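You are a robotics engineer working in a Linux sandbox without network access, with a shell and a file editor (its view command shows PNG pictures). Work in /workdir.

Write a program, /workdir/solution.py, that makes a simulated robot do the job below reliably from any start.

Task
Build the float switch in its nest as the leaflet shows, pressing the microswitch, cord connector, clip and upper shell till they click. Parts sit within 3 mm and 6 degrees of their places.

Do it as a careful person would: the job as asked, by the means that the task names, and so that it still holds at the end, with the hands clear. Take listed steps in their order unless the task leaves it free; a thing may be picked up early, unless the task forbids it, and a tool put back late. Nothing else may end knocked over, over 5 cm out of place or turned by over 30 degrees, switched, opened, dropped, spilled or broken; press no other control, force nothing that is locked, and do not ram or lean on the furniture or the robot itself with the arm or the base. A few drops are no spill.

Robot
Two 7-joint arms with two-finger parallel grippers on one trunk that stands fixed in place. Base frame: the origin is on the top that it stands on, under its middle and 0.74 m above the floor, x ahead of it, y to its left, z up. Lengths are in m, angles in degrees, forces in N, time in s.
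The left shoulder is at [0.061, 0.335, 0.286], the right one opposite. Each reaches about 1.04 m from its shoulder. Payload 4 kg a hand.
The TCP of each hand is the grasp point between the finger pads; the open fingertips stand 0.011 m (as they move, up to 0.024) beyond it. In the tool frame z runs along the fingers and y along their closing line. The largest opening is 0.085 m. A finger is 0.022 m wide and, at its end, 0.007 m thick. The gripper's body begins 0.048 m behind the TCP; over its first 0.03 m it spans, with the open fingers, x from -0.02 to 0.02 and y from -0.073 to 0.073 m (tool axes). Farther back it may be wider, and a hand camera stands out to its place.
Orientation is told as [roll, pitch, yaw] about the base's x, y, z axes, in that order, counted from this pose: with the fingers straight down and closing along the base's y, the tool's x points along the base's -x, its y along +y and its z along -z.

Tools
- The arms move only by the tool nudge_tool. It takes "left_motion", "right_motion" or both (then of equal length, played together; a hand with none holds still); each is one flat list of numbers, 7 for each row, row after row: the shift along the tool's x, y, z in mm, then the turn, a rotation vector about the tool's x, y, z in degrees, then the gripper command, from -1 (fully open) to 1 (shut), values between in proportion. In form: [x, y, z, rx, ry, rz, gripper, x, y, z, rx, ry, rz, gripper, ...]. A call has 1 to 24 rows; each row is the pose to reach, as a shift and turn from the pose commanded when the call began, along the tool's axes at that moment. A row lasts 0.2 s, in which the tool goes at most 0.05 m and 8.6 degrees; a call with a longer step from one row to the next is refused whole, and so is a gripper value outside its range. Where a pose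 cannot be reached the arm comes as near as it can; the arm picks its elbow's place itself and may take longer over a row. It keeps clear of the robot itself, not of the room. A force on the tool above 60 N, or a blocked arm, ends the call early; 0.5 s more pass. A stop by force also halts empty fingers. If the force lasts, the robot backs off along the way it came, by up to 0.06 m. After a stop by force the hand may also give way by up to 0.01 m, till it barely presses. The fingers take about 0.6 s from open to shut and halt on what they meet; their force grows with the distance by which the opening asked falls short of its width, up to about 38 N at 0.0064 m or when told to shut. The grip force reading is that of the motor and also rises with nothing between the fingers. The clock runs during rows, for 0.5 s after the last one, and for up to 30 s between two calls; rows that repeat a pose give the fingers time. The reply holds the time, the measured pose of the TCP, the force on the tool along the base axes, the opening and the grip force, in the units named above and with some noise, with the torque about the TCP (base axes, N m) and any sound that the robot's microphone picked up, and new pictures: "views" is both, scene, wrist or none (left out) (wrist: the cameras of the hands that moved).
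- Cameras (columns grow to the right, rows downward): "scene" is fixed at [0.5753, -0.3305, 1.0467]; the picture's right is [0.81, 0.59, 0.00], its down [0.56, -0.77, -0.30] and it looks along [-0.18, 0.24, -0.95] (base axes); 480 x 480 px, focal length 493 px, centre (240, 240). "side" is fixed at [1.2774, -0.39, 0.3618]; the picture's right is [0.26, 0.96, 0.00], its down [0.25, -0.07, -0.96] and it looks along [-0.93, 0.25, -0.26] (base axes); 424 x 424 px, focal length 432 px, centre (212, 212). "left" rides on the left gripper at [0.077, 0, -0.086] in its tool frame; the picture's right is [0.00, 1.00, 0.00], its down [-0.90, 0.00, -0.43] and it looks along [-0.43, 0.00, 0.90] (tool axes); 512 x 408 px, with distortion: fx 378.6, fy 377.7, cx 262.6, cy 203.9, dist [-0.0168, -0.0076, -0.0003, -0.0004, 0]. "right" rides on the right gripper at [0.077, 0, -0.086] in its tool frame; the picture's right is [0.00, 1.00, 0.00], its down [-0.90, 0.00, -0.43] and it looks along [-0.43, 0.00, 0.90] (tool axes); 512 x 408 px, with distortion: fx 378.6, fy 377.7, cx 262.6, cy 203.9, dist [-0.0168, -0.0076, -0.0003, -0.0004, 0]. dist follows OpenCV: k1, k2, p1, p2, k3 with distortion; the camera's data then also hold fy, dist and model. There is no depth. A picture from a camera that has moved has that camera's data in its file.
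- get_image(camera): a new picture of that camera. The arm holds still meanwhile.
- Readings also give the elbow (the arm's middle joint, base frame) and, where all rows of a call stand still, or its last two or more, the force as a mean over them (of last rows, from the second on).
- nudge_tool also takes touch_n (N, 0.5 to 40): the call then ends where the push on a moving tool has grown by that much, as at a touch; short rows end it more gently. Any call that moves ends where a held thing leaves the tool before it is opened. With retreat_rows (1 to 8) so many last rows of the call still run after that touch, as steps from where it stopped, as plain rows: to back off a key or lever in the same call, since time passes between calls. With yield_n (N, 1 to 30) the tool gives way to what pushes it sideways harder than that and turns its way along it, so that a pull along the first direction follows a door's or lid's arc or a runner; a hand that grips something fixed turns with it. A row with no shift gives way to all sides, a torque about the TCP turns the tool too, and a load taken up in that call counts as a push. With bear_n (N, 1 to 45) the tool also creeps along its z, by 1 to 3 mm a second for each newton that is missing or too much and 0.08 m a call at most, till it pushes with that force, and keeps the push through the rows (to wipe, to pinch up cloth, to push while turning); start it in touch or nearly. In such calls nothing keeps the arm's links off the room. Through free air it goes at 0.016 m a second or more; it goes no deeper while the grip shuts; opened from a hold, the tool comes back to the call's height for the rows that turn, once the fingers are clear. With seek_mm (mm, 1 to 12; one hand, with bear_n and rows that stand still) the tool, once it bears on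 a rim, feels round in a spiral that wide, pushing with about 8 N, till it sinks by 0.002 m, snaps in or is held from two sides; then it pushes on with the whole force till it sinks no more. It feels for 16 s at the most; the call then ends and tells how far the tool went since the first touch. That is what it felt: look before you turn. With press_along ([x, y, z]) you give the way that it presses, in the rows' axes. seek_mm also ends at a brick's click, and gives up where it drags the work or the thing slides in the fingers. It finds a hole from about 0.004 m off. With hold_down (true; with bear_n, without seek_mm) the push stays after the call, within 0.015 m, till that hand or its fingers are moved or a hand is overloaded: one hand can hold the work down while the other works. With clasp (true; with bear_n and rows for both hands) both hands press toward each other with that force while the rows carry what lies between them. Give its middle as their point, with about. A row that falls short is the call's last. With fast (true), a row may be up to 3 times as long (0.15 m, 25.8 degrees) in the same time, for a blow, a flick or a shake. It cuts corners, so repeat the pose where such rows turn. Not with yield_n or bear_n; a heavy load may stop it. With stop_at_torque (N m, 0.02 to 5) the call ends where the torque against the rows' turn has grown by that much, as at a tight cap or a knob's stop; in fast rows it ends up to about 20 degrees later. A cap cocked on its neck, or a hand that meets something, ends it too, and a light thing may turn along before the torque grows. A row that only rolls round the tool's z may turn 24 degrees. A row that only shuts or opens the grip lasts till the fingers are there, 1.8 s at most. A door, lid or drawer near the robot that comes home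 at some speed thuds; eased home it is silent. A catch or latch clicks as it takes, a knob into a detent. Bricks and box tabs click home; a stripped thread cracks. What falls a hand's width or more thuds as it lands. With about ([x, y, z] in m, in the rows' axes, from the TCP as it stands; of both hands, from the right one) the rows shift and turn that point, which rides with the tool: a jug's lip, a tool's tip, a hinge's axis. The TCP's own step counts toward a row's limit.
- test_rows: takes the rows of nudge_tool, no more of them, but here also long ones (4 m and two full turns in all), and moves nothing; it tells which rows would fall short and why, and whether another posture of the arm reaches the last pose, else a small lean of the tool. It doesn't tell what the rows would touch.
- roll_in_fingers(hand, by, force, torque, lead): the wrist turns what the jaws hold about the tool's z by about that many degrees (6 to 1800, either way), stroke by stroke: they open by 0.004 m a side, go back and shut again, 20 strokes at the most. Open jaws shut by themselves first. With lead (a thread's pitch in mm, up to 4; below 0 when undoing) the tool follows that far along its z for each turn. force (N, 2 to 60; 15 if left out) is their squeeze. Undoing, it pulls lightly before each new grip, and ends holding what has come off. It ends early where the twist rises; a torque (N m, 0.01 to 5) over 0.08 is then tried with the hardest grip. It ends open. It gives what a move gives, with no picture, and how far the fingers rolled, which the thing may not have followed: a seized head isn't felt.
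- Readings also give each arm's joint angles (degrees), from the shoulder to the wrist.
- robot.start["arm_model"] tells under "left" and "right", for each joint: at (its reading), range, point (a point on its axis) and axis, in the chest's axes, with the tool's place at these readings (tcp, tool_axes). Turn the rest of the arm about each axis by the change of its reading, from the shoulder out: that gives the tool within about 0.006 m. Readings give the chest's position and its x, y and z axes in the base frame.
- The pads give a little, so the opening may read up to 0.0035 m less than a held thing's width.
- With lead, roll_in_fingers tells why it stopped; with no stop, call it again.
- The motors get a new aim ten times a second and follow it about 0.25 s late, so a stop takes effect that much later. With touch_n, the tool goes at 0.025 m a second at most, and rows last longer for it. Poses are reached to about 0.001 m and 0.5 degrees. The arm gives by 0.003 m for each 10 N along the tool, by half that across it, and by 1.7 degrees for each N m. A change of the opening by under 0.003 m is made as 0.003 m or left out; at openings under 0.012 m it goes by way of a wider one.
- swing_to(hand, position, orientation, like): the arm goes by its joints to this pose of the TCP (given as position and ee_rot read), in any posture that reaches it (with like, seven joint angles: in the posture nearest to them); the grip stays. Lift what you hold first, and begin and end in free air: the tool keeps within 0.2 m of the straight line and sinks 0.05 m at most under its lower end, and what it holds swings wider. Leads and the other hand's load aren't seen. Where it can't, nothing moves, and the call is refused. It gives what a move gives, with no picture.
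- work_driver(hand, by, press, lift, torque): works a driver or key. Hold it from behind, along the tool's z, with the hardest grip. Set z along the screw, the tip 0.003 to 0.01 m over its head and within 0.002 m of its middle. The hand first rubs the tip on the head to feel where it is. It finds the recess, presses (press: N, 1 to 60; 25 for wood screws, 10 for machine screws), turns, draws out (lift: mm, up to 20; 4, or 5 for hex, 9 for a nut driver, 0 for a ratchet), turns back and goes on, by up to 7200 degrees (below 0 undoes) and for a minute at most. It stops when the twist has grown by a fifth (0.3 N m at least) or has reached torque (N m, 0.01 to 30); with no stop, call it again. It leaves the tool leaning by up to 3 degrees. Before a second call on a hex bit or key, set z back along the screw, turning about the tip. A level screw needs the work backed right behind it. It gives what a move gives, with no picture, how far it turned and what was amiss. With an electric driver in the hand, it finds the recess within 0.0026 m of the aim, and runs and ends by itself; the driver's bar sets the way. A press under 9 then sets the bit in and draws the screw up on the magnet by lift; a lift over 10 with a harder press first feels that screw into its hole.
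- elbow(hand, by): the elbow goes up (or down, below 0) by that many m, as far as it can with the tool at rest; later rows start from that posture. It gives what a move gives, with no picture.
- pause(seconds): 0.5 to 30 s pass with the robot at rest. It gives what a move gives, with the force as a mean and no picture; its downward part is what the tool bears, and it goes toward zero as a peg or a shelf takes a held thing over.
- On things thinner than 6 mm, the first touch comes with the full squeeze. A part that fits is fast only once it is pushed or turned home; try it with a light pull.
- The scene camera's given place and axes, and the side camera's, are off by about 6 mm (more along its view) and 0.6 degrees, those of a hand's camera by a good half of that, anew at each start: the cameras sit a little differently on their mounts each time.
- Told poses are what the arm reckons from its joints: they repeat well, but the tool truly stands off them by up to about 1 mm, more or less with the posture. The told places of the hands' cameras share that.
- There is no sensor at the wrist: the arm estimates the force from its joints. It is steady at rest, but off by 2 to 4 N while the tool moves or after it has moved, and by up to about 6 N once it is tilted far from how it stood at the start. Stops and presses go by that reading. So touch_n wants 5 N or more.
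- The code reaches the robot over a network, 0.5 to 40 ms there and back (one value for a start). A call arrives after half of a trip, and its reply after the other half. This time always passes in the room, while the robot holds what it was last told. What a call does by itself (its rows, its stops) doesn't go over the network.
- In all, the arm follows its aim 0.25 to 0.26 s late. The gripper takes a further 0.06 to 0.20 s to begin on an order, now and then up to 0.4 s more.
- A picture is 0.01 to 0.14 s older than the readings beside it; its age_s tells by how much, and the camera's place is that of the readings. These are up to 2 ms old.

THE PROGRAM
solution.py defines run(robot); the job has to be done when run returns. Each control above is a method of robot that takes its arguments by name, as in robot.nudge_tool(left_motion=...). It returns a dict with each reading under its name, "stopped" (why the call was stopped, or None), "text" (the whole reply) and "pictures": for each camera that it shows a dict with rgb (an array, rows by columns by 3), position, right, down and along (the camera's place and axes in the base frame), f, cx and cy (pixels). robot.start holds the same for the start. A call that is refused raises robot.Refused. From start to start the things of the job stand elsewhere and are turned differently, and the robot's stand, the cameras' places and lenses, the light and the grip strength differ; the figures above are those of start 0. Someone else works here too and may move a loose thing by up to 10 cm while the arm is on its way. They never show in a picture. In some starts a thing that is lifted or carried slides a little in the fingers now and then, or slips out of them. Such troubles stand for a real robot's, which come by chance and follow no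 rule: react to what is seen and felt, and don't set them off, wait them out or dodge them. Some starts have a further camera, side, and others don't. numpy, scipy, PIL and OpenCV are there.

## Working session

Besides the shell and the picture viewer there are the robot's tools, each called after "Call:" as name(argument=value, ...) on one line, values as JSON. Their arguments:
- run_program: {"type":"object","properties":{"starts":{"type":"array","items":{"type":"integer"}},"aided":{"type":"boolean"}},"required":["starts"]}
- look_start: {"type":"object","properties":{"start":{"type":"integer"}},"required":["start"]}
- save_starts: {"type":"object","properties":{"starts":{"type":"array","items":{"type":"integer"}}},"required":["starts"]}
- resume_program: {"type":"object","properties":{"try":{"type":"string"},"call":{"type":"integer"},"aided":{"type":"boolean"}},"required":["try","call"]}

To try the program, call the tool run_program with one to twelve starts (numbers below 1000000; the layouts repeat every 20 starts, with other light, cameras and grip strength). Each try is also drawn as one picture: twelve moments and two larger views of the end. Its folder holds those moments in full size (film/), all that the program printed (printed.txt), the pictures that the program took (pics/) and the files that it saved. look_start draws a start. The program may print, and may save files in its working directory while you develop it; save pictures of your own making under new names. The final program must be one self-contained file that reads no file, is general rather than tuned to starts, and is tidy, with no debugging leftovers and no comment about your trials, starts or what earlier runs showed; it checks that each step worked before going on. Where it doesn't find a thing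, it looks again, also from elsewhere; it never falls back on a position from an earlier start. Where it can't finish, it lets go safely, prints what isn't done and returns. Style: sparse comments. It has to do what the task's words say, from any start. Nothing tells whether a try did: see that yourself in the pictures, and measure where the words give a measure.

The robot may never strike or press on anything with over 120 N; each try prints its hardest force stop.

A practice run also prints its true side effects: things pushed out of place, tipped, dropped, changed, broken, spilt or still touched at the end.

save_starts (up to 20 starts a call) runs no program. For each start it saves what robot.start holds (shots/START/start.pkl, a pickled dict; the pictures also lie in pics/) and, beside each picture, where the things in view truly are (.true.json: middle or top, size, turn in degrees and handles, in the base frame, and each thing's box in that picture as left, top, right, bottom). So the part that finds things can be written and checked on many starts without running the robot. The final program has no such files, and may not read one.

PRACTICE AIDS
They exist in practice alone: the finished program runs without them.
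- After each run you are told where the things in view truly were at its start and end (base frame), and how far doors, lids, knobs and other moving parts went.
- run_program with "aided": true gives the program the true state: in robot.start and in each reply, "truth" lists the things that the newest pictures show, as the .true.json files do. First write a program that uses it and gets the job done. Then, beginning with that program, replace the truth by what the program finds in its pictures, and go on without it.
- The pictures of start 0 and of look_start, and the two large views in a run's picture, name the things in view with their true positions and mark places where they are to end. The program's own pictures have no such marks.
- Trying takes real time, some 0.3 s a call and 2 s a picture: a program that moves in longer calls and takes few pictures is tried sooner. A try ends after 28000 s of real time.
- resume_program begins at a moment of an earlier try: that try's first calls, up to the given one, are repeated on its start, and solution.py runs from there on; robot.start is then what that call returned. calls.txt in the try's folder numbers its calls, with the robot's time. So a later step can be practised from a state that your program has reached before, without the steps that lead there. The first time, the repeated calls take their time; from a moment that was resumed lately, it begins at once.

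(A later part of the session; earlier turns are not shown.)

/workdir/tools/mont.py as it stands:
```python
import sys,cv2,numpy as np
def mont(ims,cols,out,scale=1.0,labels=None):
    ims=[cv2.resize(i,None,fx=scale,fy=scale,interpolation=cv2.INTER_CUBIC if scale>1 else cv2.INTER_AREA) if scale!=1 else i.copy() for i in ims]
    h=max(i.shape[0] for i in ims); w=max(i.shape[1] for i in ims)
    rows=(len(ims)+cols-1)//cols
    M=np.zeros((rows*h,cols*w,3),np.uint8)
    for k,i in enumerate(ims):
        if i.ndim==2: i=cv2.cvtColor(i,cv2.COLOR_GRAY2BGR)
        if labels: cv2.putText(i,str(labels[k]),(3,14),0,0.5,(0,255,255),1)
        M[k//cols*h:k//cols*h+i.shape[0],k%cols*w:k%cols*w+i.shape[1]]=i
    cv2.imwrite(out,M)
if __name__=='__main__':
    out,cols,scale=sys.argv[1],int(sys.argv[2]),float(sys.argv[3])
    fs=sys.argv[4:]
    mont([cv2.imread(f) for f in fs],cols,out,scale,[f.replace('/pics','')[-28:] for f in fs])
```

```bash
cd /workdir; cat src/50_cell.py
```

```text
# ---------------------------------------------------------------- the bench and what is on it

NEST = Model(nest_solids())
BOLTS = [level(circle(x, y, 5), 12) * MM for x in (-71, 81) for y in (-41, 41)]
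SEAT = shift(z=0.008)
SHEET = Model([box(-215, 215, -3, 300, -1, 0)])
SHEET_SLOPE = 63.2
LYING = (4, 4, 0.5, 0.1, 0.1, 8)


class Cell:
    """The robot, and where the nest, the leaflet and the parts were last seen."""

    def __init__(self, robot):
        self.robot, self.last, self.clicks = robot, robot.start, 0
        self.arms = [Arm(self, 'right'), Arm(self, 'left')]
        self.parts, self.built = leaflet_parts(), []
        self.nest = self.leaflet = None

    def call(self, name, **arguments):
        self.last = getattr(self.robot, name)(**arguments)
        trace(self, name, arguments)  # dbg
        self.clicks += sum(line.count('snap') + line.count('click')
                           for line in self.last['text'].splitlines() if line.startswith('heard'))
        return self.last

    def room_gap(self, spheres):
        """Least distance of spheres from the leaflet and the wall behind it."""
        z, radius = spheres[:, 2], spheres[:, 3]
        if self.leaflet is None:
            return (z - radius - 0.24).min()
        across, depth, _ = apply(inv(self.leaflet), spheres[:, :3]).T
        slope = math.radians(SHEET_SLOPE)
        sheet = np.max([z * math.cos(slope) - depth * math.sin(slope), z - 0.27, np.abs(across) - 0.22], axis=0)
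        back = self.nest[:2, 1] * np.sign(self.nest[:2, 1] @ self.leaflet[:2, 1])
        wall = max(self.leaflet[:2, 3] @ back + 0.2, *(arm.chain.foot @ back + 0.11 for arm in self.arms))
        return (np.minimum(sheet, wall - spheres[:, :2] @ back) - radius).min()

    def height(self, pts, leave=None, margin=0.002):
        """How high the nest and the parts stand at some places."""
        things = [apply(self.nest, block) for block in NEST.blocks + BOLTS]
        for part in self.parts:
            if part is not leave and part.pose is not None:
                things += [apply(part.pose, block) for block in part.model.blocks]
            elif part is not leave and part.spot is not None:
                things.append(level(circle(*part.spot[:2], 0.7 * part.radius), part.model.high[2]))
        top = np.zeros(len(pts))
        for corners in things:
            if np.all(corners.min(0)[:2] - margin < pts.max(0)[:2]) and np.all(corners.max(0)[:2] + margin > pts.min(0)[:2]):
                sides = ConvexHull(corners[:, :2]).equations
                inside = (pts[:, :2] @ sides[:, :2].T + sides[:, 2]).max(1) < margin
                top[inside] = np.maximum(top[inside], corners[:, 2].max())
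        return top

    def top(self):
        return max([0.0135] + [p.pose[2, 3] + p.model.high[2] for p in self.built])

    def headroom(self, load=None):
        """The height at which the fingertips pass over everything on the bench."""
        return max(self.top(), 0.029) + 0.02 + (load.grip_limit if load else 0.005)

    def body(self, viewer=None):
        """Spheres over the robot, but for the arm that holds the camera."""
        spheres = [MAST[:-1]]
        for arm in self.arms:
            spheres += arm.chain.spheres(arm.joints, arm.width)[:1 if arm is viewer else 3]
        return np.vstack(spheres)

    def chart(self, view, spheres=None):
        fixed = [SHEET.faces(self.leaflet @ turn(x=SHEET_SLOPE)), *self.covers()]
        return Chart(view, self.body(view.arm) if spheres is None else spheres, fixed)

    def scene(self):
        view = View(self.robot.get_image(camera='scene')['pictures']['scene'])
        view.told = self.scene_fix @ view.told
        return view

    def survey(self):
        """Clears the scene camera's view and finds the nest, the leaflet and the parts."""
        for arm in self.arms:
            if arm.pose[2, 3] < 0.36:
                arm.rise(0.36 - arm.pose[2, 3], pace=0.03)
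        for arm in self.arms:
            arm.park()
        self.scene_fix = np.eye(4)
        scene, spheres = self.scene(), self.body()
        chart = Chart(scene, spheres)
        self.nest, score = chart.nest()
        self.leaflet, leaflet_score = chart.leaflet(self.nest)
        note('nest', self.nest[:2, 3], heading(self.nest), score, 'leaflet', self.leaflet[:2, 3], heading(self.leaflet), leaflet_score)  # dbg
        guess = self.nest
        view = self.look_at(self.nest[:3, 3], 0.1)
        options = search(view, NEST, [self.nest @ turn(z=a) for a in np.r_[-4:5:2, 176:185:2]], 0.03)
        self.nest, share = fit([view], NEST, options[0][1], (4, 4, 1, 0.1, 0.1, 2))
        note('nest', self.nest[:3, 3], heading(self.nest), share)  # dbg
        self.scene_fix = shift(*(self.nest - guess)[:2, 3])
        self.leaflet = self.scene_fix @ self.leaflet
        scene.told = self.scene_fix @ scene.told
        self.overview = self.chart(scene, spheres=spheres)
        for part in self.parts:
            part.spot = next((spot for misfit, spot in self.overview.spots(part) if misfit < 2), None)
            note('spot', part.name, part.spot)  # dbg

    def look_at(self, spot, height=0.07):
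        """A hand camera's picture of a place, taken by the arm that gets there most easily."""
        options = []
        for arm in self.arms:
            out = unit(np.r_[spot[:2] - arm.chain.foot, 0])
            for extra, back, tilt in ((0, 0, 0), (0, 0.04, 8), (0.03, 0.07, 20), (0.06, -0.06, -15), (0.08, 0.12, 32)):
                tip = shift(*spot * [1, 1, 0] - back * out + (height + extra) * UP)
                lean_out = twist(np.r_[0, 0, 0, math.radians(tilt) * np.cross(out, UP)])
                found = []
                for yaw in heading(arm.pose @ DOWN) + np.arange(0, 360, 45):
                    q, cost, rest = self.reach(arm, [tip @ lean_out @ turn(z=yaw) @ DOWN @ shift(z=-0.02)], 0.07)
                    if q is not None:
                        travel = np.abs(q - arm.joints).max() / 90 + 0.5 * (arm.other.pose[2, 3] < 0.5)
                        found.append((cost + travel + abs(tilt) / 4, arm, q, rest))
                options += found
                if found:
                    break
        if not options:
            raise Trouble('no hand camera can get there')
        _, arm, q, rest = min(options, key=lambda option: option[0])
        self.bring(arm, q, rest)
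        return arm.look()

    def reach(self, arm, poses, opening):
        """A posture for the first of some poses, its cost, and where the other arm is to rest."""
        other = arm.other
        rests = ([other.joints] if other.pose[2, 3] > 0.5 else []) + other.rests()
        for k, rest in enumerate(rests):
            if other.clearance(rest, others=arm.rests()[0]) > 0.01:
                q, cost = arm.posture(poses, opening, others=rest)
                if q is not None:
                    return q, cost + 0.3 * k, rest
                if cost is None:
                    break
        return None, math.inf, None

    def bring(self, arm, q, rest):
        if np.abs(arm.other.joints - rest)[:6].max() > 2:
            if arm.other.clearance(rest) < 0.01:
                arm.park()
            arm.other.go(rest)
        arm.go(q)
        if not arm.calibrated:
            arm.calibrate()

    def covers(self, leave=None):
        """The faces of the nest and of what is built in it."""
        return [NEST.faces(self.nest)] + [p.model.faces(p.pose) for p in self.built if p is not leave]

    def base(self, part):
        """The built part that another sits in."""
        shell, cage = self.parts[0], self.parts[3]
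        return None if part is shell else cage if part.name in ('striker', 'steel ball', 'clip') else shell

    def home(self, part):
        base, home = self.base(part), self.nest @ SEAT @ part.place
        return upright(base.pose @ inv(base.place) @ part.place if base else home, home[2, 3])

    def update(self, view):
        """Measures the nest again, and the shell and the cage, which have some play."""
        arm = view.arm
        hand = [arm.load.model.faces(view.tool @ arm.held)] if arm.load else []
        nest, share = fit([view], NEST, self.nest, (1.5, 1.5, 0.7, 0.05, 0.05, 0.5), others=self.covers()[1:] + hand)
        text = 'nest moved %s %.2f' % (pose_text(inv(self.nest) @ nest), share)  # dbg
        moved = upright(nest, nest[2, 3]) @ inv(self.nest)
        self.nest = moved @ self.nest
        for part in self.built:
            part.pose = moved @ part.pose
        for k, part in enumerate(self.built):
            if k in (0, 3):
                T, share = fit([view], part.model, part.pose, (0.7, 0.7, 0.1, 0.05, 0.05, 0.7),
                               others=self.covers(part) + hand, spreads=(2, 1.5, 1, 0.8))
                text += ' / %s %s %.2f' % (part.name, pose_text(inv(self.home(part)) @ T), share)  # dbg
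                if share > 0.55:
                    moved = upright(T, part.pose[2, 3]) @ inv(part.pose)
                    for later in self.built[k:]:
                        later.pose = moved @ later.pose
        note(text)  # dbg

    def track(self, view, part, reach):
        """Measures a part again that should be where it was."""
        _, T = search(view, part.model, [part.pose], reach)[0]
        T, share = fit([view], part.model, T, LYING)
        note('track', pose_text(T), share)  # dbg
        if share < 0.25:
            raise Trouble(f'the {part.name} is no longer there')
        part.pose = shift(*T[:3, 3]) if part.round else T

    def recognise(self, view, part, spot):
        """The pose of a part that stands within 2 cm of a spot, or None."""
        yaws = [0] if part.round else range(0, 360 // len(part.turns), 8)
        best, tried = (None, 0.0), []
        for _, T in search(view, part.model, [shift(*spot[:2]) @ turn(z=yaw) for yaw in yaws], 0.02):
            if len(tried) < 4 and all(abs(wrap(heading(T) - a)) > 20 for a in tried):
                tried.append(heading(T))
                best = max(best, fit([view], part.model, T, LYING), key=lambda result: result[1])
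        note('recognise', part.name, best[1], None if best[0] is None else pose_text(best[0]))  # dbg
        return None if best[1] < 0.3 else shift(*best[0][:3, 3]) if part.round else best[0]

    def find(self, part):
        """Measures where a part lies, and the parts that stand close by."""
        for spot in self.places(part):
            view = self.look_at(spot)
            chart = self.chart(view)
            for spot in [s for _, s in chart.spots(part)[:2]] + [spot]:
                part.pose = self.recognise(view, part, spot)
                if part.pose is not None:
                    part.spot = part.pose[:3, 3]
                    for other in self.parts:
                        if other is not part and other not in self.built:
                            self.notice(view, chart, other, part)
                    return
        raise Trouble(f'the {part.name} is nowhere to be seen')

    def notice(self, view, chart, other, part):
        for misfit, spot in chart.spots(other)[:1]:
            if misfit < 3 and part.radius < np.linalg.norm(spot - part.spot) < part.radius + other.radius + 0.04:
                T = self.recognise(view, other, spot)
                if T is not None:
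                    other.pose, other.spot = T, T[:3, 3]

    def places(self, part):
        if part.spot is not None:
            yield part.spot
        for attempt in range(2):
            for misfit, spot in self.chart(self.scene()).spots(part)[:3]:
                if misfit < 2 + 4 * attempt:
                    yield spot
            for arm in self.arms:
                arm.park()
```

```bash
cd /workdir; cat src/60_build.py; cat tools/dbg.py tools/build.py tools/rep.py
```

```text
# ---------------------------------------------------------------- handling

Grasp = collections.namedtuple('Grasp', 'cost arm posture rest hold opening direct')
TILTS = sorted(itertools.product(range(-32, 33, 8), range(-18, 19, 6)), key=lambda t: abs(t[0]) + 2.5 * abs(t[1]))
SEATED = 0.003


class Builder:
    """Takes up the parts and fits them, one after the other."""

    def __init__(self, robot):
        self.cell = Cell(robot)

    def grasps(self, part, pose, tilt, direct):
        """Ways to take a part at a pose; direct ones serve to fit it, too."""
        cell = self.cell
        for spin, flip in itertools.product(part.turns if part.round else [0], (0, 180)):
            for spare, along in ((0.016, 0), (0.008, 0), (0.008, -0.004), (0.008, 0.004)):
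                hold = (turn(z=spin) @ shift(part.grip_x + along, 0, part.grip_z if direct else 0.004)
                        @ turn(x=tilt[1], y=tilt[0]) @ turn(z=flip) @ DOWN @ shift(z=-tip_reach(part.width)))
                tips = apply(pose @ hold, np.vstack([finger_points(part.width + s) for s in (0, spare)]))
                hold = shift(z=max(0, (cell.height(tips, part) + 0.001 - tips[:, 2]).max())) @ hold
                corners = apply(hold, [(x, s * part.width / 2, tip_reach(part.width)) for s in SIDES for x in (-0.006, 0.006)])
                if corners[:, 2].reshape(2, 2).min(1).max() <= part.grip_limit:
                    break
            else:
                continue
            for arm in cell.arms:
                q, cost, rest = cell.reach(arm, self.column(pose @ hold), part.width + spare)
                if q is None:
                    continue
                cost += np.abs(q - arm.joints).max() / 200 + 0.5 * (spare < 0.016) + 0.5 * (along != 0)
                if direct:
                    ends = self.deliveries(arm, part, inv(hold) @ turn(z=spin), q)
                    cost += min([end[0] for end in ends], default=math.inf)
                if cost < math.inf:
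                    yield Grasp(cost, arm, q, rest, hold, part.width + spare, direct)

    def deliveries(self, arm, part, held, start):
        """Ways to bring a held part over its place: cost, posture, the other arm's rest and the part's pose in the tool."""
        for held in (held, held @ turn(z=180))[:len(part.turns)]:
            q, cost, rest = self.cell.reach(arm, self.column(self.cell.home(part) @ inv(held)), part.width + 0.01)
            if q is not None:
                yield cost + np.abs(q - start).max() / 200, q, rest, held

    def column(self, T):
        """A pose of the tool with the one above it from which it is approached."""
        return [shift(z=max(self.cell.headroom() + 0.035 - T[2, 3], 0.03)) @ T, T]

    def best_grasp(self, part):
        flat = lean(part.pose) < 1.5
        for tilt, direct in [((0, 0), True)] * flat + [(tilt, False) for tilt in TILTS]:
            options = list(self.grasps(part, part.pose, tilt, direct))
            if options:
                note('grasp', tilt, direct, [(o.arm.side, round(float(o.cost), 2)) for o in options][:6])  # dbg
                return min(options, key=lambda grasp: grasp.cost)
        raise Trouble(f'no hand can get at the {part.name}')

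    def pick(self, part):
        """Finds a part and lifts it; gives the grasp."""
        cell = self.cell
        cell.find(part)
        grasp = self.best_grasp(part)
        arm, hold = grasp.arm, grasp.hold
        cell.bring(arm, grasp.posture, grasp.rest)
        arm.open(grasp.opening)
        cell.track(arm.look(), part, 0.006)
        tips = apply(hold, finger_points(grasp.opening))
        arm.line(shift(z=part.model.high[2] + 0.006 - tips[:, 2].min()) @ part.pose @ hold)
        cell.track(arm.look(), part, 0.003)
        if not arm.feel(part.pose @ hold, slow=0.004):
            raise Trouble(f'a finger met something beside the {part.name}')
        arm.open(0)
        if abs(arm.width - part.width) > 0.0035:
            arm.open(grasp.opening)
            raise Trouble(f'the fingers did not close on the {part.name}')
        view = arm.look()
        held = inv(view.tool) @ part.pose
        if part.round:
            held = held @ turn(z=heading(hold @ DOWN))
        held = turn(x=-math.degrees(math.asin(held[1, 2]))) @ held
        held[1, 3] = 0
        T, share = fit([view], part.model, view.tool @ held, (1, 0.5, 0.2, 0.5, 0.5, 0.1 if part.round else 3))
        arm.load, arm.held, part.pose, part.spot = part, inv(view.tool) @ T, None, None
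        note('gripped', pose_text(T), share, 'width', arm.width, 'in hand', pose_text(hold @ arm.held))  # dbg
        arm.rise(cell.headroom(part) - arm.pose[2, 3] + tip_reach(part.width))
        self.in_hand(arm.look())
        return grasp

    def in_hand(self, view):
        """Measures the held part again; tells whether it has slid."""
        arm = view.arm
        model, was = arm.load.model, view.tool @ arm.held
        pads = view.tool @ shift(z=tip_reach(arm.width) - 0.004)
        _, kept = fit([view], model, was, (0.1,) * 6, spreads=(1, 1))
        guesses = [pads @ turn(y=a) @ inv(pads) @ was for a in ([0] if arm.load.round else range(-24, 25, 4))]
        guess = search(view, model, guesses, 0.008, level=False)[0][1]
        T, share = max((fit([view], model, T, (2, 0.3, 2, 0.3, 0.1 if arm.load.round else 5, 0.7), pads) for T in (was, guess)),
                       key=lambda result: result[1])
        note('in hand', pose_text(inv(was) @ T), 'kept', kept, 'free', share, arm.width)  # dbg
        if share > kept + 0.15:
            note('SLID', truth_text(self.cell, arm.load))  # dbg
            arm.held = inv(view.tool) @ T
        return share > kept + 0.15

    def free_places(self, part):
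        """Spots of clear bench round the nest."""
        cell, chart = self.cell, self.cell.overview
        odd, seen = chart.band(chart.odd, 0, part.radius + 0.02)
        for pts in chart.pts[::12, ::12][((odd[..., 0] < 0.01) & (seen > 0.98))[::12, ::12]]:
            around = level(np.vstack([circle(*pts[:2], r) for r in (0.01, part.radius, part.radius + 0.025)]), 0)
            if np.linalg.norm(pts - cell.nest[:3, 3]) < 0.3 and not cell.height(around, part).any():
                yield pts * [1, 1, 0]

    def set_down(self, arm):
        """Stands the held part on the bench where it can be taken well."""
        cell, part, here = self.cell, arm.load, arm.pose[:3, 3]
        spots = sorted(self.free_places(part),
                       key=lambda p: np.linalg.norm(p - here) + np.linalg.norm(p - cell.nest[:3, 3]) / 2)
        for limit, spot, yaw in itertools.product((1.5, 4, math.inf), spots[:120], (0, 180, 90, 270)):
            pose = shift(*spot) @ turn(z=heading(cell.nest) + yaw)
            q, cost, rest = cell.reach(arm, self.column(pose @ inv(arm.held)), part.width + 0.01)
            if cost < limit and any(g.cost + cost < limit + 1 for g in self.grasps(part, pose, (0, 0), True)):
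                break
        else:
            raise Trouble(f'no room for the {part.name}')
        note('set down at', pose_text(pose))  # dbg
        cell.bring(arm, q, rest)
        self.in_hand(arm.look())
        arm.feel(shift(z=-0.003) @ pose @ inv(arm.held), slow=0.009)
        arm.open(part.width + 0.012)
        part.pose, part.spot = pose, spot

    def proud(self, part, pose):
        """How far the highest corner of a part's foot stands above its place."""
        (x0, y0, _), (x1, y1, _) = part.model.low, part.model.high
        return apply(pose, level(oblong(x0, x1, y0, y1) * 0.9, 0))[:, 2].max() - self.cell.home(part)[2, 3]

    def insert(self, arm):
        """Lowers the held part into its place and lets go of it there."""
        cell, part = self.cell, arm.load
        options = list(self.deliveries(arm, part, arm.held, arm.joints))
        if not options:
            raise Trouble(f'the {part.name} is held the wrong way for the nest')
        _, q, rest, arm.held = min(options, key=lambda option: option[0])
        cell.bring(arm, q, rest)
        above = cell.top() + 0.003 - cell.home(part)[2, 3]
        depth = 0.0075 if part.round else -0.003
        for dx, dy in ((0, 0), (0.7, 0), (-0.7, 0), (0, 0.7), (0, -0.7)):
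            for look in range(4):
                view = arm.look()
                slid = self.in_hand(view)
                cell.update(view)
                goal = cell.home(part) @ shift(dx * MM, dy * MM)
                note('hover error', pose_text(inv(goal) @ view.tool @ arm.held))  # dbg
                arm.line(shift(z=above) @ goal @ inv(arm.held))
                if look and not slid:
                    break
            arm.feel(shift(z=depth) @ goal @ inv(arm.held), slow=min(above - depth, 0.018))
            self.in_hand(arm.look())
            proud = self.proud(part, arm.pose @ arm.held)
            note('down', pose_text(inv(goal) @ arm.pose @ arm.held), arm.read('contact_force'), 'proud', proud / MM)  # dbg
            if proud < SEATED + max(depth, 0):
                break
            arm.rise(above - proud + 0.003)
        else:
            raise Trouble(f'the {part.name} does not go in')
        arm.open(part.width + 0.007)
        part.pose = cell.home(part)
        cell.built.append(part)
        arm.rise(0.035)
        self.inspect(arm, part)

    def inspect(self, arm, part):
        """Checks that a part sits in its place."""
        cell = self.cell
        view = arm.look()
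        cell.update(view)
        T, share = fit([view], part.model, part.pose, (1.5, 1.5, 1.5, 2, 2, 2), others=cell.covers(part))
        note('built', part.name, pose_text(inv(cell.home(part)) @ T), share, truth_text(cell, part))  # dbg

    def press(self, arm, part):
        """Pushes a part down with the shut fingertips, harder and harder, till it clicks."""
        cell, clicks = self.cell, self.cell.clicks
        arm.open(0)
        tool = upright(arm.pose @ DOWN) @ DOWN
        tool[:3, 3] = apply(part.pose, part.press) + tip_reach(0) * UP
        arm.line(shift(z=0.008) @ tool)
        arm.feel(shift(z=-0.004) @ tool, slow=0.012)
        note('press touch', pose_text(inv(tool) @ arm.pose))  # dbg
        way = unit(-UP - 0.15 * unit(np.r_[tool[:2, 3] - arm.chain.foot, 0]))
        for force in (15, 25, 35, 45, 45):
            if cell.clicks == clicks:
                arm.rows([arm.aim] * 6, bear_n=force, press_along=(way @ arm.aim[:3, :3]).tolist())
                note('bear', force, arm.read('contact_force'), pose_text(inv(tool) @ arm.pose))  # dbg
        part.loose = cell.clicks == clicks
        arm.line(shift(z=0.03) @ tool)
        arm.open(0.06)
        self.inspect(arm, part)
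        if part.loose:
            raise Trouble(f'the {part.name} did not click')

    def fit_part(self, part):
        cell = self.cell
        while part not in cell.built:
            grasp = self.pick(part)
            if grasp.direct:
                clicks = cell.clicks
                self.insert(grasp.arm)
                part.loose &= cell.clicks == clicks
            else:
                self.set_down(grasp.arm)
        if part.loose:
            self.press(min(cell.arms, key=lambda arm: arm.pose[2, 3]), part)

    def run(self):
        cell = self.cell
        cell.survey()
        for part in cell.parts:
            note('=====', part.name, cell.last['time'], len(cell.robot.log))  # dbg
            for attempt in range(4):
                try:
                    for arm in cell.arms:
                        if arm.load:
                            self.set_down(arm)
                    self.fit_part(part)
                    break
                except Trouble as trouble:
                    note('TROUBLE', trouble, cell.last['time'], len(cell.robot.log))  # dbg
            else:
                return
        for arm in cell.arms:
            arm.park()
        note('ALL DONE')  # dbg


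def run(robot):
    Builder(robot).run()


import pickle, time as _time
np.set_printoptions(precision=4, suppress=True, linewidth=170)
def note(*a):
    print(*[round(x, 3) if isinstance(x, float) else x for x in a], flush=True)
def pose_text(T):
    return '(%.1f %.1f %.1f | %.1f %.1f %.1f)' % (*T[:3, 3] * 1000, *Rotation.from_matrix(T[:3, :3]).as_euler('xyz', degrees=True))
_TRUTH = {}
def truth_text(cell, p):
    t = _TRUTH.get(p.name.replace('clip', 'cage clip'))
    if not t: return ''
    c = apply(inv(cell.nest @ SEAT), t['centre']) * 1000
    return 'TRUE c(%.1f %.1f %.1f) yaw %.0f tilt %s z %s' % (*c, wrap(t['yaw'] - heading(cell.nest)), t['tilt'], t['foot_top_z'])
_KEYS = ('time', 'left_', 'right_', 'left joints', 'right joints', 'chest', 'picture', 'truth')
def trace(cell, name, a):
    extra = [l for l in cell.last['text'].split('\n') if l and not l.startswith(_KEYS)]
    if extra: print('   [%s t=%.1f]' % (name, cell.last['time']), ' / '.join(extra)[:400])
_run = run
REPLAY = None
class _Spy:
    def __init__(s, robot):
        s.r = robot; s.start = robot.start; s.Refused = robot.Refused; s.log = []; s.old = []
        if REPLAY:
            import glob
            s.start, old = pickle.load(open(glob.glob('/workdir/runs/%03d_*' % REPLAY[0])[0] + '/log.pkl', 'rb'))
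            s.old = old[:REPLAY[1]]
    def __getattr__(s, k):
        def f(**a):
            if len(s.log) < len(s.old):
                k0, a0, o = s.old[len(s.log)]
                if k0 != k: raise SystemExit('replay diverged at %d: %s / %s' % (len(s.log), k0, k))
                if len(s.log) == len(s.old) - 1: print('>>>>> LIVE')
            else:
                o = getattr(s.r, k)(**a)
            for t in o.get('truth', []) or []: _TRUTH[t['name']] = t
            s.log.append((k, a, o))
            return o
        return f
def run(robot):
    spy = _Spy(robot); t0 = _time.time()
    try:
        _run(spy)
    finally:
        print('END sim time', max([o.get('time', 0) for _, _, o in spy.log] + [0]), 'calls', len(spy.log), 'real', round(_time.time() - t0))
        pickle.dump((dict(spy.start), spy.log), open('log.pkl', 'wb'))
import glob,sys,re
src=''.join(open(f).read() for f in sorted(glob.glob('/workdir/src/*.py')))
if 'final' in sys.argv:
    src=''.join(l for l in src.splitlines(True) if not l.rstrip().endswith('# dbg'))
else:
    src+=open('/workdir/tools/dbg.py').read()
    for f in sys.argv[1:]: src+=open(f).read()
compile(src,'solution.py','exec')
open('/workdir/solution.py','w').write(src); print(len(src.splitlines()),'lines')
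import sys,glob,re
# rep.py first last : one block per run with the unusual lines
a=int(sys.argv[1]); b=int(sys.argv[2]) if len(sys.argv)>2 else a
for d in sorted(glob.glob('/workdir/runs/*')):
    n=int(d.split('/')[-1].split('_')[0])
    if not a<=n<=b: continue
    try: L=open(d+'/printed.txt').read().splitlines()
    except Exception: continue
    if '>>>>> LIVE' in L: L=L[L.index('>>>>> LIVE'):]
    snaps=sum('heard: snap' in l for l in L)
    print('##',d.split('/')[-1],'DONE' if any('ALL DONE' in l for l in L) else 'NOT DONE','snaps',snaps,[l for l in L if l.startswith('END')][-1:] )
    part=''; last=''; k=0
    for l in L:
        if l.startswith('====='): part=l[6:].rsplit(' ',2)[0]
        odd=l.startswith(('TROUBLE','SLID','Traceback','set down','NOTE')) or 'Error' in l or (l.startswith('   [') and 'as much as was asked' not in l and 'heard: snap' not in l)
        m=re.search(r'proud (\S+)',l)
        if m and float(m[1])>(8.6 if 'ball' in part and 'steel' in part else 2.3): odd=True
        if l.startswith('grasp') and not l.startswith('grasp (0, 0) True'): odd=True
        if odd and k<25: print('   ',part,':',l.strip()[:170]); k+=1
```

View /workdir/start0/pics/000_scene.png

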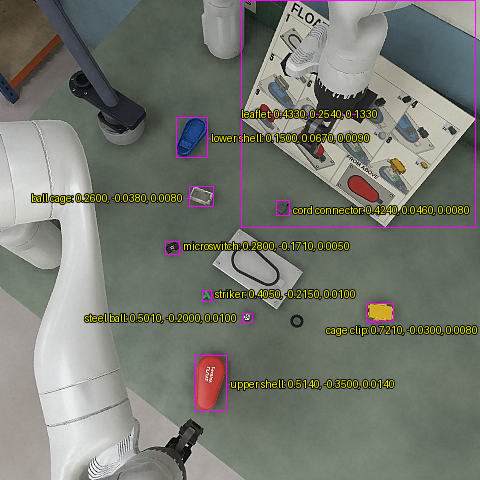

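```bash
cd /workdir; python3 tools/rep.py 13 14; ls view | head -80; cat tools/tl.py tools/drift.py tools/lib.py tools/show.py
```

```text
## 013_start0 DONE snaps 4 ['END sim time 365.1 calls 296 real 291']
    cord connector : SLID TRUE c(57.9 -1.2 15.4) yaw -1 tilt 0 z [0.015, 0.031]
    cord connector : down (-1.0 -0.3 3.2 | -0.1 -6.7 -0.1) [-0.1  0.5  1.1] proud 4.813
    cord connector : down (0.2 -0.2 8.6 | 0.1 -0.1 0.1) [-1.3  0.4  1. ] proud 8.599
    cord connector : down (0.0 0.3 3.4 | -0.2 0.3 0.1) [0.6 0.6 0.9] proud 3.525
    cord connector : down (-0.7 -0.3 3.3 | 0.1 -0.1 -0.4) [-0.6  0.4  0.1] proud 3.347
    cord connector : down (0.9 0.4 8.6 | 0.1 -0.1 0.0) [0.9 0.9 0.7] proud 8.644
    cord connector : TROUBLE the cord connector does not go in 147.5 116
    cord connector : set down at (590.0 -87.7 0.0 | 0.0 0.0 -0.0)
    clip : grasp (-8, 0) False [('right', 2.35), ('right', 0.53)]
    clip : set down at (638.0 -39.7 0.0 | 0.0 0.0 -0.1)
## 014_start1 DONE snaps 4 ['END sim time 393.7 calls 322 real 377']
    cord connector : SLID TRUE c(56.4 -0.9 15.9) yaw -0 tilt 0 z [0.015, 0.031]
    cord connector : down (-1.3 -0.1 4.0 | 0.2 1.2 -0.1) [0.6 0.1 1.3] proud 4.293
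    cord connector : down (0.0 0.5 10.4 | -0.3 0.2 0.1) [-0.3  1.2  1.1] proud 10.464
    cord connector : down (0.7 -0.4 10.6 | 0.1 -0.2 0.0) [1.4 1.  1.2] proud 10.638
    cord connector : down (-0.1 0.3 10.7 | 0.0 -0.1 -0.0) [0.1 0.9 1.8] proud 10.698
    cord connector : SLID TRUE c(58.5 -1.8 22.6) yaw -0 tilt 1 z [0.022, 0.038]
    cord connector : down (1.9 -0.3 8.7 | 0.0 -1.4 -0.3) [0.6 1.4 1.4] proud 8.981
    cord connector : TROUBLE the cord connector does not go in 155.4 126
    cord connector : set down at (487.2 -195.1 0.0 | 0.0 0.0 0.1)
    striker : SLID TRUE c(2.7 -0.8 53.0) yaw -0 tilt 0 z [0.05, 0.07]
    striker : down (0.0 -0.0 12.7 | -0.1 0.0 0.2) [0.9 0.8 0.6] proud 12.684
    striker : down (-0.2 0.1 13.2 | -0.1 0.0 -0.3) [0.5 1.1 2.6] proud 13.254
    clip : grasp (-8, 0) False [('right', 0.8), ('right', 0.1)]
    clip : set down at (655.2 -123.1 0.0 | 0.0 0.0 0.1)
    upper shell : down (0.4 -0.0 2.3 | -0.2 -0.1 0.0) [1.  0.5 1.8] proud 2.522
## 014_start2 DONE snaps 4 ['END sim time 367.5 calls 308 real 345']
    cord connector : down (-0.3 0.4 3.1 | -0.0 0.2 -0.2) [ 2.2 -1.4  2.3] proud 3.144
    cord connector : down (0.6 -0.1 7.6 | 0.1 -0.3 -0.0) [ 0.4 -1.1  2. ] proud 7.681
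    cord connector : down (0.3 -0.7 3.4 | 0.1 0.2 0.0) [ 0.5 -0.7  2.6] proud 3.433
    cord connector : down (-0.2 0.7 8.2 | 0.1 0.2 0.0) [ 1.2 -1.1  1.7] proud 8.275
    cord connector : down (-0.5 -0.0 3.5 | -0.1 -0.0 0.0) [ 0.5 -0.4  3. ] proud 3.472
    cord connector : TROUBLE the cord connector does not go in 134.8 118
    cord connector : set down at (637.0 6.9 0.0 | 0.0 0.0 -0.0)
    striker : down (0.4 -0.3 13.2 | -0.1 0.0 -0.1) [ 0.9 -0.5  1.5] proud 13.204
    striker : down (-0.1 0.1 13.0 | 0.0 0.1 0.4) [ 0.2 -1.9  1.7] proud 12.983
    upper shell : down (0.2 0.0 2.6 | 0.0 -0.0 0.2) [-0.6 -1.2 -0.2] proud 2.618
## 014_start3 DONE snaps 4 ['END sim time 294.7 calls 231 real 274']
## 014_start4 DONE snaps 4 ['END sim time 312.2 calls 246 real 290']
    cord connector : SLID TRUE c(57.9 0.6 60.5) yaw 0 tilt 0 z [0.06, 0.076]
    striker : down (0.6 0.1 13.5 | -0.0 0.1 -0.2) [-1.1  0.1  0.9] proud 13.554
## 014_start5 NOT DONE snaps 0 ['END sim time 193.8 calls 193 real 223']
    lower shell : [nudge_tool t=48.9] stops so far: 1, the hardest at 80 N / stopped in row 3 (left hand): the force on the tool passed its limit at 80 N (the readings are from after the s
    lower shell : [nudge_tool t=50.2] stops so far: 2, the hardest at 94 N / stopped in row 4 (left hand): the force on the tool passed its limit at 94 N (the readings are from after the s
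    lower shell : down (15.0 -25.7 52.3 | 2.1 -1.6 -0.9) [-1.2  0.7  2.2] proud 54.445
    lower shell : [nudge_tool t=52.7] stops so far: 2, the hardest at 94 N
    lower shell : [nudge_tool t=53.8] stops so far: 3, the hardest at 94 N / stopped in row 2 (left hand): the force on the tool passed its limit at 78 N (the readings are from after the s
    lower shell : [nudge_tool t=55.2] stops so far: 4, the hardest at 94 N / stopped in row 4 (left hand): the force on the tool passed its limit at 72 N (the readings are from after the s
    lower shell : down (20.8 -38.0 32.9 | 0.6 -2.3 -2.2) [-0.7 -0.6 -0.2] proud 35.044
    lower shell : [nudge_tool t=57.6] stops so far: 4, the hardest at 94 N
    lower shell : [nudge_tool t=58.9] stops so far: 5, the hardest at 94 N / stopped in row 3 (left hand): the force on the tool passed its limit at 70 N (the readings are from after the s
    lower shell : [nudge_tool t=60.4] stops so far: 6, the hardest at 94 N / stopped in row 4 (left hand): the force on the tool passed its limit at 60 N (the readings are from after the s
    lower shell : down (25.1 -45.1 22.2 | -1.3 -2.2 -2.7) [-2.1 -0.9  0. ] proud 24.448
    lower shell : [nudge_tool t=62.5] stops so far: 6, the hardest at 94 N
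    lower shell : [nudge_tool t=64.5] stops so far: 7, the hardest at 94 N / stopped in row 4 (left hand): the arm was blocked (hand on something outside); the commanded pose is now the me
    lower shell : [nudge_tool t=66.5] stops so far: 8, the hardest at 94 N / stopped in row 4 (left hand): the arm was blocked (hand on something outside); the commanded pose is now the me
    lower shell : down (26.1 -47.2 19.4 | -3.8 -2.6 0.5) [-1.  -0.6 -0.5] proud 23.049
    lower shell : [nudge_tool t=68.7] stops so far: 8, the hardest at 94 N
    lower shell : [nudge_tool t=70.7] stops so far: 9, the hardest at 94 N / stopped in row 4 (left hand): the arm was blocked (hand on something outside); the commanded pose is now the me
    lower shell : [nudge_tool t=72.7] stops so far: 10, the hardest at 94 N / stopped in row 4 (left hand): the arm was blocked (hand on something outside); the commanded pose is now the m
    lower shell : down (22.5 -48.7 15.0 | -4.4 -2.2 0.5) [-1.  -0.3  0.5] proud 18.526
    lower shell : [nudge_tool t=74.9] stops so far: 10, the hardest at 94 N
    lower shell : TROUBLE the lower shell does not go in 74.9 65
    lower shell : set down at (302.0 39.0 0.0 | 0.0 0.0 -57.5)
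    lower shell : [nudge_tool t=76.1] stops so far: 10, the hardest at 94 N
    lower shell : [swing_to t=77.7] stops so far: 10, the hardest at 94 N
    lower shell : [nudge_tool t=83.8] stops so far: 10, the hardest at 94 N
## 014_start6 DONE snaps 4 ['END sim time 372.2 calls 284 real 343']
    lower shell : TROUBLE the lower shell is no longer there 28.9 22
    cord connector : SLID TRUE c(55.9 0.5 59.9) yaw -0 tilt 0 z [0.06, 0.077]
    striker : down (-0.0 -0.4 12.9 | 0.0 0.1 -0.2) [-0.7 -0.6  1. ] proud 12.932
    striker : down (0.2 0.2 13.5 | -0.1 0.1 0.3) [-2.6  0.4  1.3] proud 13.516
    upper shell : grasp (0, 12) False [('right', 0.91), ('right', 0.06)]
    upper shell : set down at (710.0 -25.7 0.0 | 0.0 0.0 0.1)
a.png
b.png
c.png
d.png
panel6.png
panel7.png
panel8.png
import pickle,sys,glob,numpy as np
# tl.py rundir names... : true pose of parts relative to the lower shell whenever it changes
start,log=pickle.load(open(glob.glob('/workdir/runs/'+sys.argv[1])[0]+'/log.pkl','rb'))
last={}; low=None
for i,(k,a,o) in enumerate(log):
    T={t['name']:t for t in o.get('truth',[]) or []}
    low=T.get('lower shell',low)
    out=[]
    for n in sys.argv[2:]:
        for name,t in T.items():
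            if n in name and low:
                y=np.radians(low['yaw']); d=(np.array(t['centre'])-low['centre'])*1000
                s='%s x%.0f y%.0f z%s t%s yaw%.0f'%(n,d[0]*np.cos(y)+d[1]*np.sin(y),-d[0]*np.sin(y)+d[1]*np.cos(y),[round(z*1000) for z in t['foot_top_z']],t['tilt'],t['yaw']-low['yaw'])
                if s!=last.get(n): out.append(s)
                last[n]=s
    if out: print(i,o.get('time'),' | '.join(out))
import pickle,sys,glob,numpy as np
for pat in sys.argv[1:]:
  for d in sorted(glob.glob('/workdir/runs/'+pat)):
    start,log=pickle.load(open(d+'/log.pkl','rb'))
    print(d); last=None; state={}; on=False
    for i,(k,a,o) in enumerate(log):
        T={t['name']:t for t in o.get('truth',[]) or []}; state.update(T)
        if 'striker' not in state or 'lower shell' not in state: continue
        low=state['lower shell']; y=np.radians(low['yaw'])
        rel=lambda n:(lambda d:np.round([d[0]*np.cos(y)+d[1]*np.sin(y),-d[0]*np.sin(y)+d[1]*np.cos(y)]))((np.array(state[n]['centre'])-low['centre'])*1000)
        if state['striker']['foot_top_z'][0] in (0.014,0.015) and abs(rel('striker')[0])<10: on=True
        if not on: continue
        s='low %s str %s ball %s t%s'%(np.round(np.array(low['centre'][:2])*1000),rel('striker'),rel('steel ball') if abs(rel('steel ball')).max()<40 else '',state['steel ball']['tilt'])
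        if s!=last: print('  ',i,o.get('time'),k[:5],{x:a[x] for x in a if x in('bear_n','touch_n')},'snap' if 'snap' in o['text'] else '',s, 'clip z',state['cage clip']['foot_top_z'][0], 'F',o.get('left_contact_force'),o.get('right_contact_force'))
        last=s
import sys,pickle,json,glob
sys.path.insert(0,'/workdir/tools')
from mont import mont
for f in sorted(glob.glob('/workdir/src/[0-3]*.py')): exec(compile(open(f).read(),f,'exec'))
np.set_printoptions(precision=3,suppress=True,linewidth=170)
class FakeArm:
    def __init__(s,w=0.0851): s.mount=np.eye(4); s.width=w
def draw(view,items,half=None,scale=3,others=(),gamma=0.7,centre=None):
    im=(255*(view.rgb[...,::-1]/255)**gamma).astype(np.uint8)
    Es=[Edges(view,m,T,2,others=others,spacing=2.5) for m,T in items]
    uv=np.vstack([e.uv for e in Es])
    c=(uv.min(0)+uv.max(0))/2 if centre is None else np.array(centre)
    if half is None: half=int((uv.max(0)-uv.min(0)).max()/2+8)
    c=np.round(c).astype(int)
    hx,hy=(half,half) if np.isscalar(half) else half
    M=np.array([[scale,0,scale*(hx-c[0])],[0,scale,scale*(hy-c[1])]],float)
    out=cv2.warpAffine(im,M,(int(2*hx*scale),int(2*hy*scale)),flags=cv2.INTER_CUBIC)
    for e,col in zip(Es,[(255,0,255),(0,255,255),(0,255,0),(255,255,0),(0,0,255),(255,0,0),(255,255,255),(0,128,255),(128,0,255)]):
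        for p in e.uv@M[:,:2].T+M[:,2]: cv2.circle(out,tuple(np.round(p*8).astype(int)),7,col,-1,cv2.LINE_AA,3)
    return out
import pickle,sys,cv2,numpy as np,glob
sys.path.insert(0,'/workdir/tools')
from mont import mont
# usage: show.py run t0 t1 [cols scale x0 x1 y0 y1]
import os,json
d=glob.glob(f'/workdir/runs/{int(sys.argv[1]):03d}_*')[0]; a,b=int(sys.argv[2]),int(sys.argv[3])
cols,scale,x0,x1,y0,y1=(list(map(float,sys.argv[4:]))+[4,1.6,130,400,150,408][len(sys.argv)-4:])
fs=[f for f in sorted(glob.glob(d+'/pics/*.png')) if a<=int(os.path.basename(f).split('_')[0])<=b]
ims=[(255*(cv2.imread(f)[int(y0):int(y1),int(x0):int(x1)]/255.)**0.75).astype(np.uint8) for f in fs]
mont(ims,int(cols),'/workdir/view/a.png',scale,[os.path.basename(f)[:-4] for f in fs]); print(len(fs))
```

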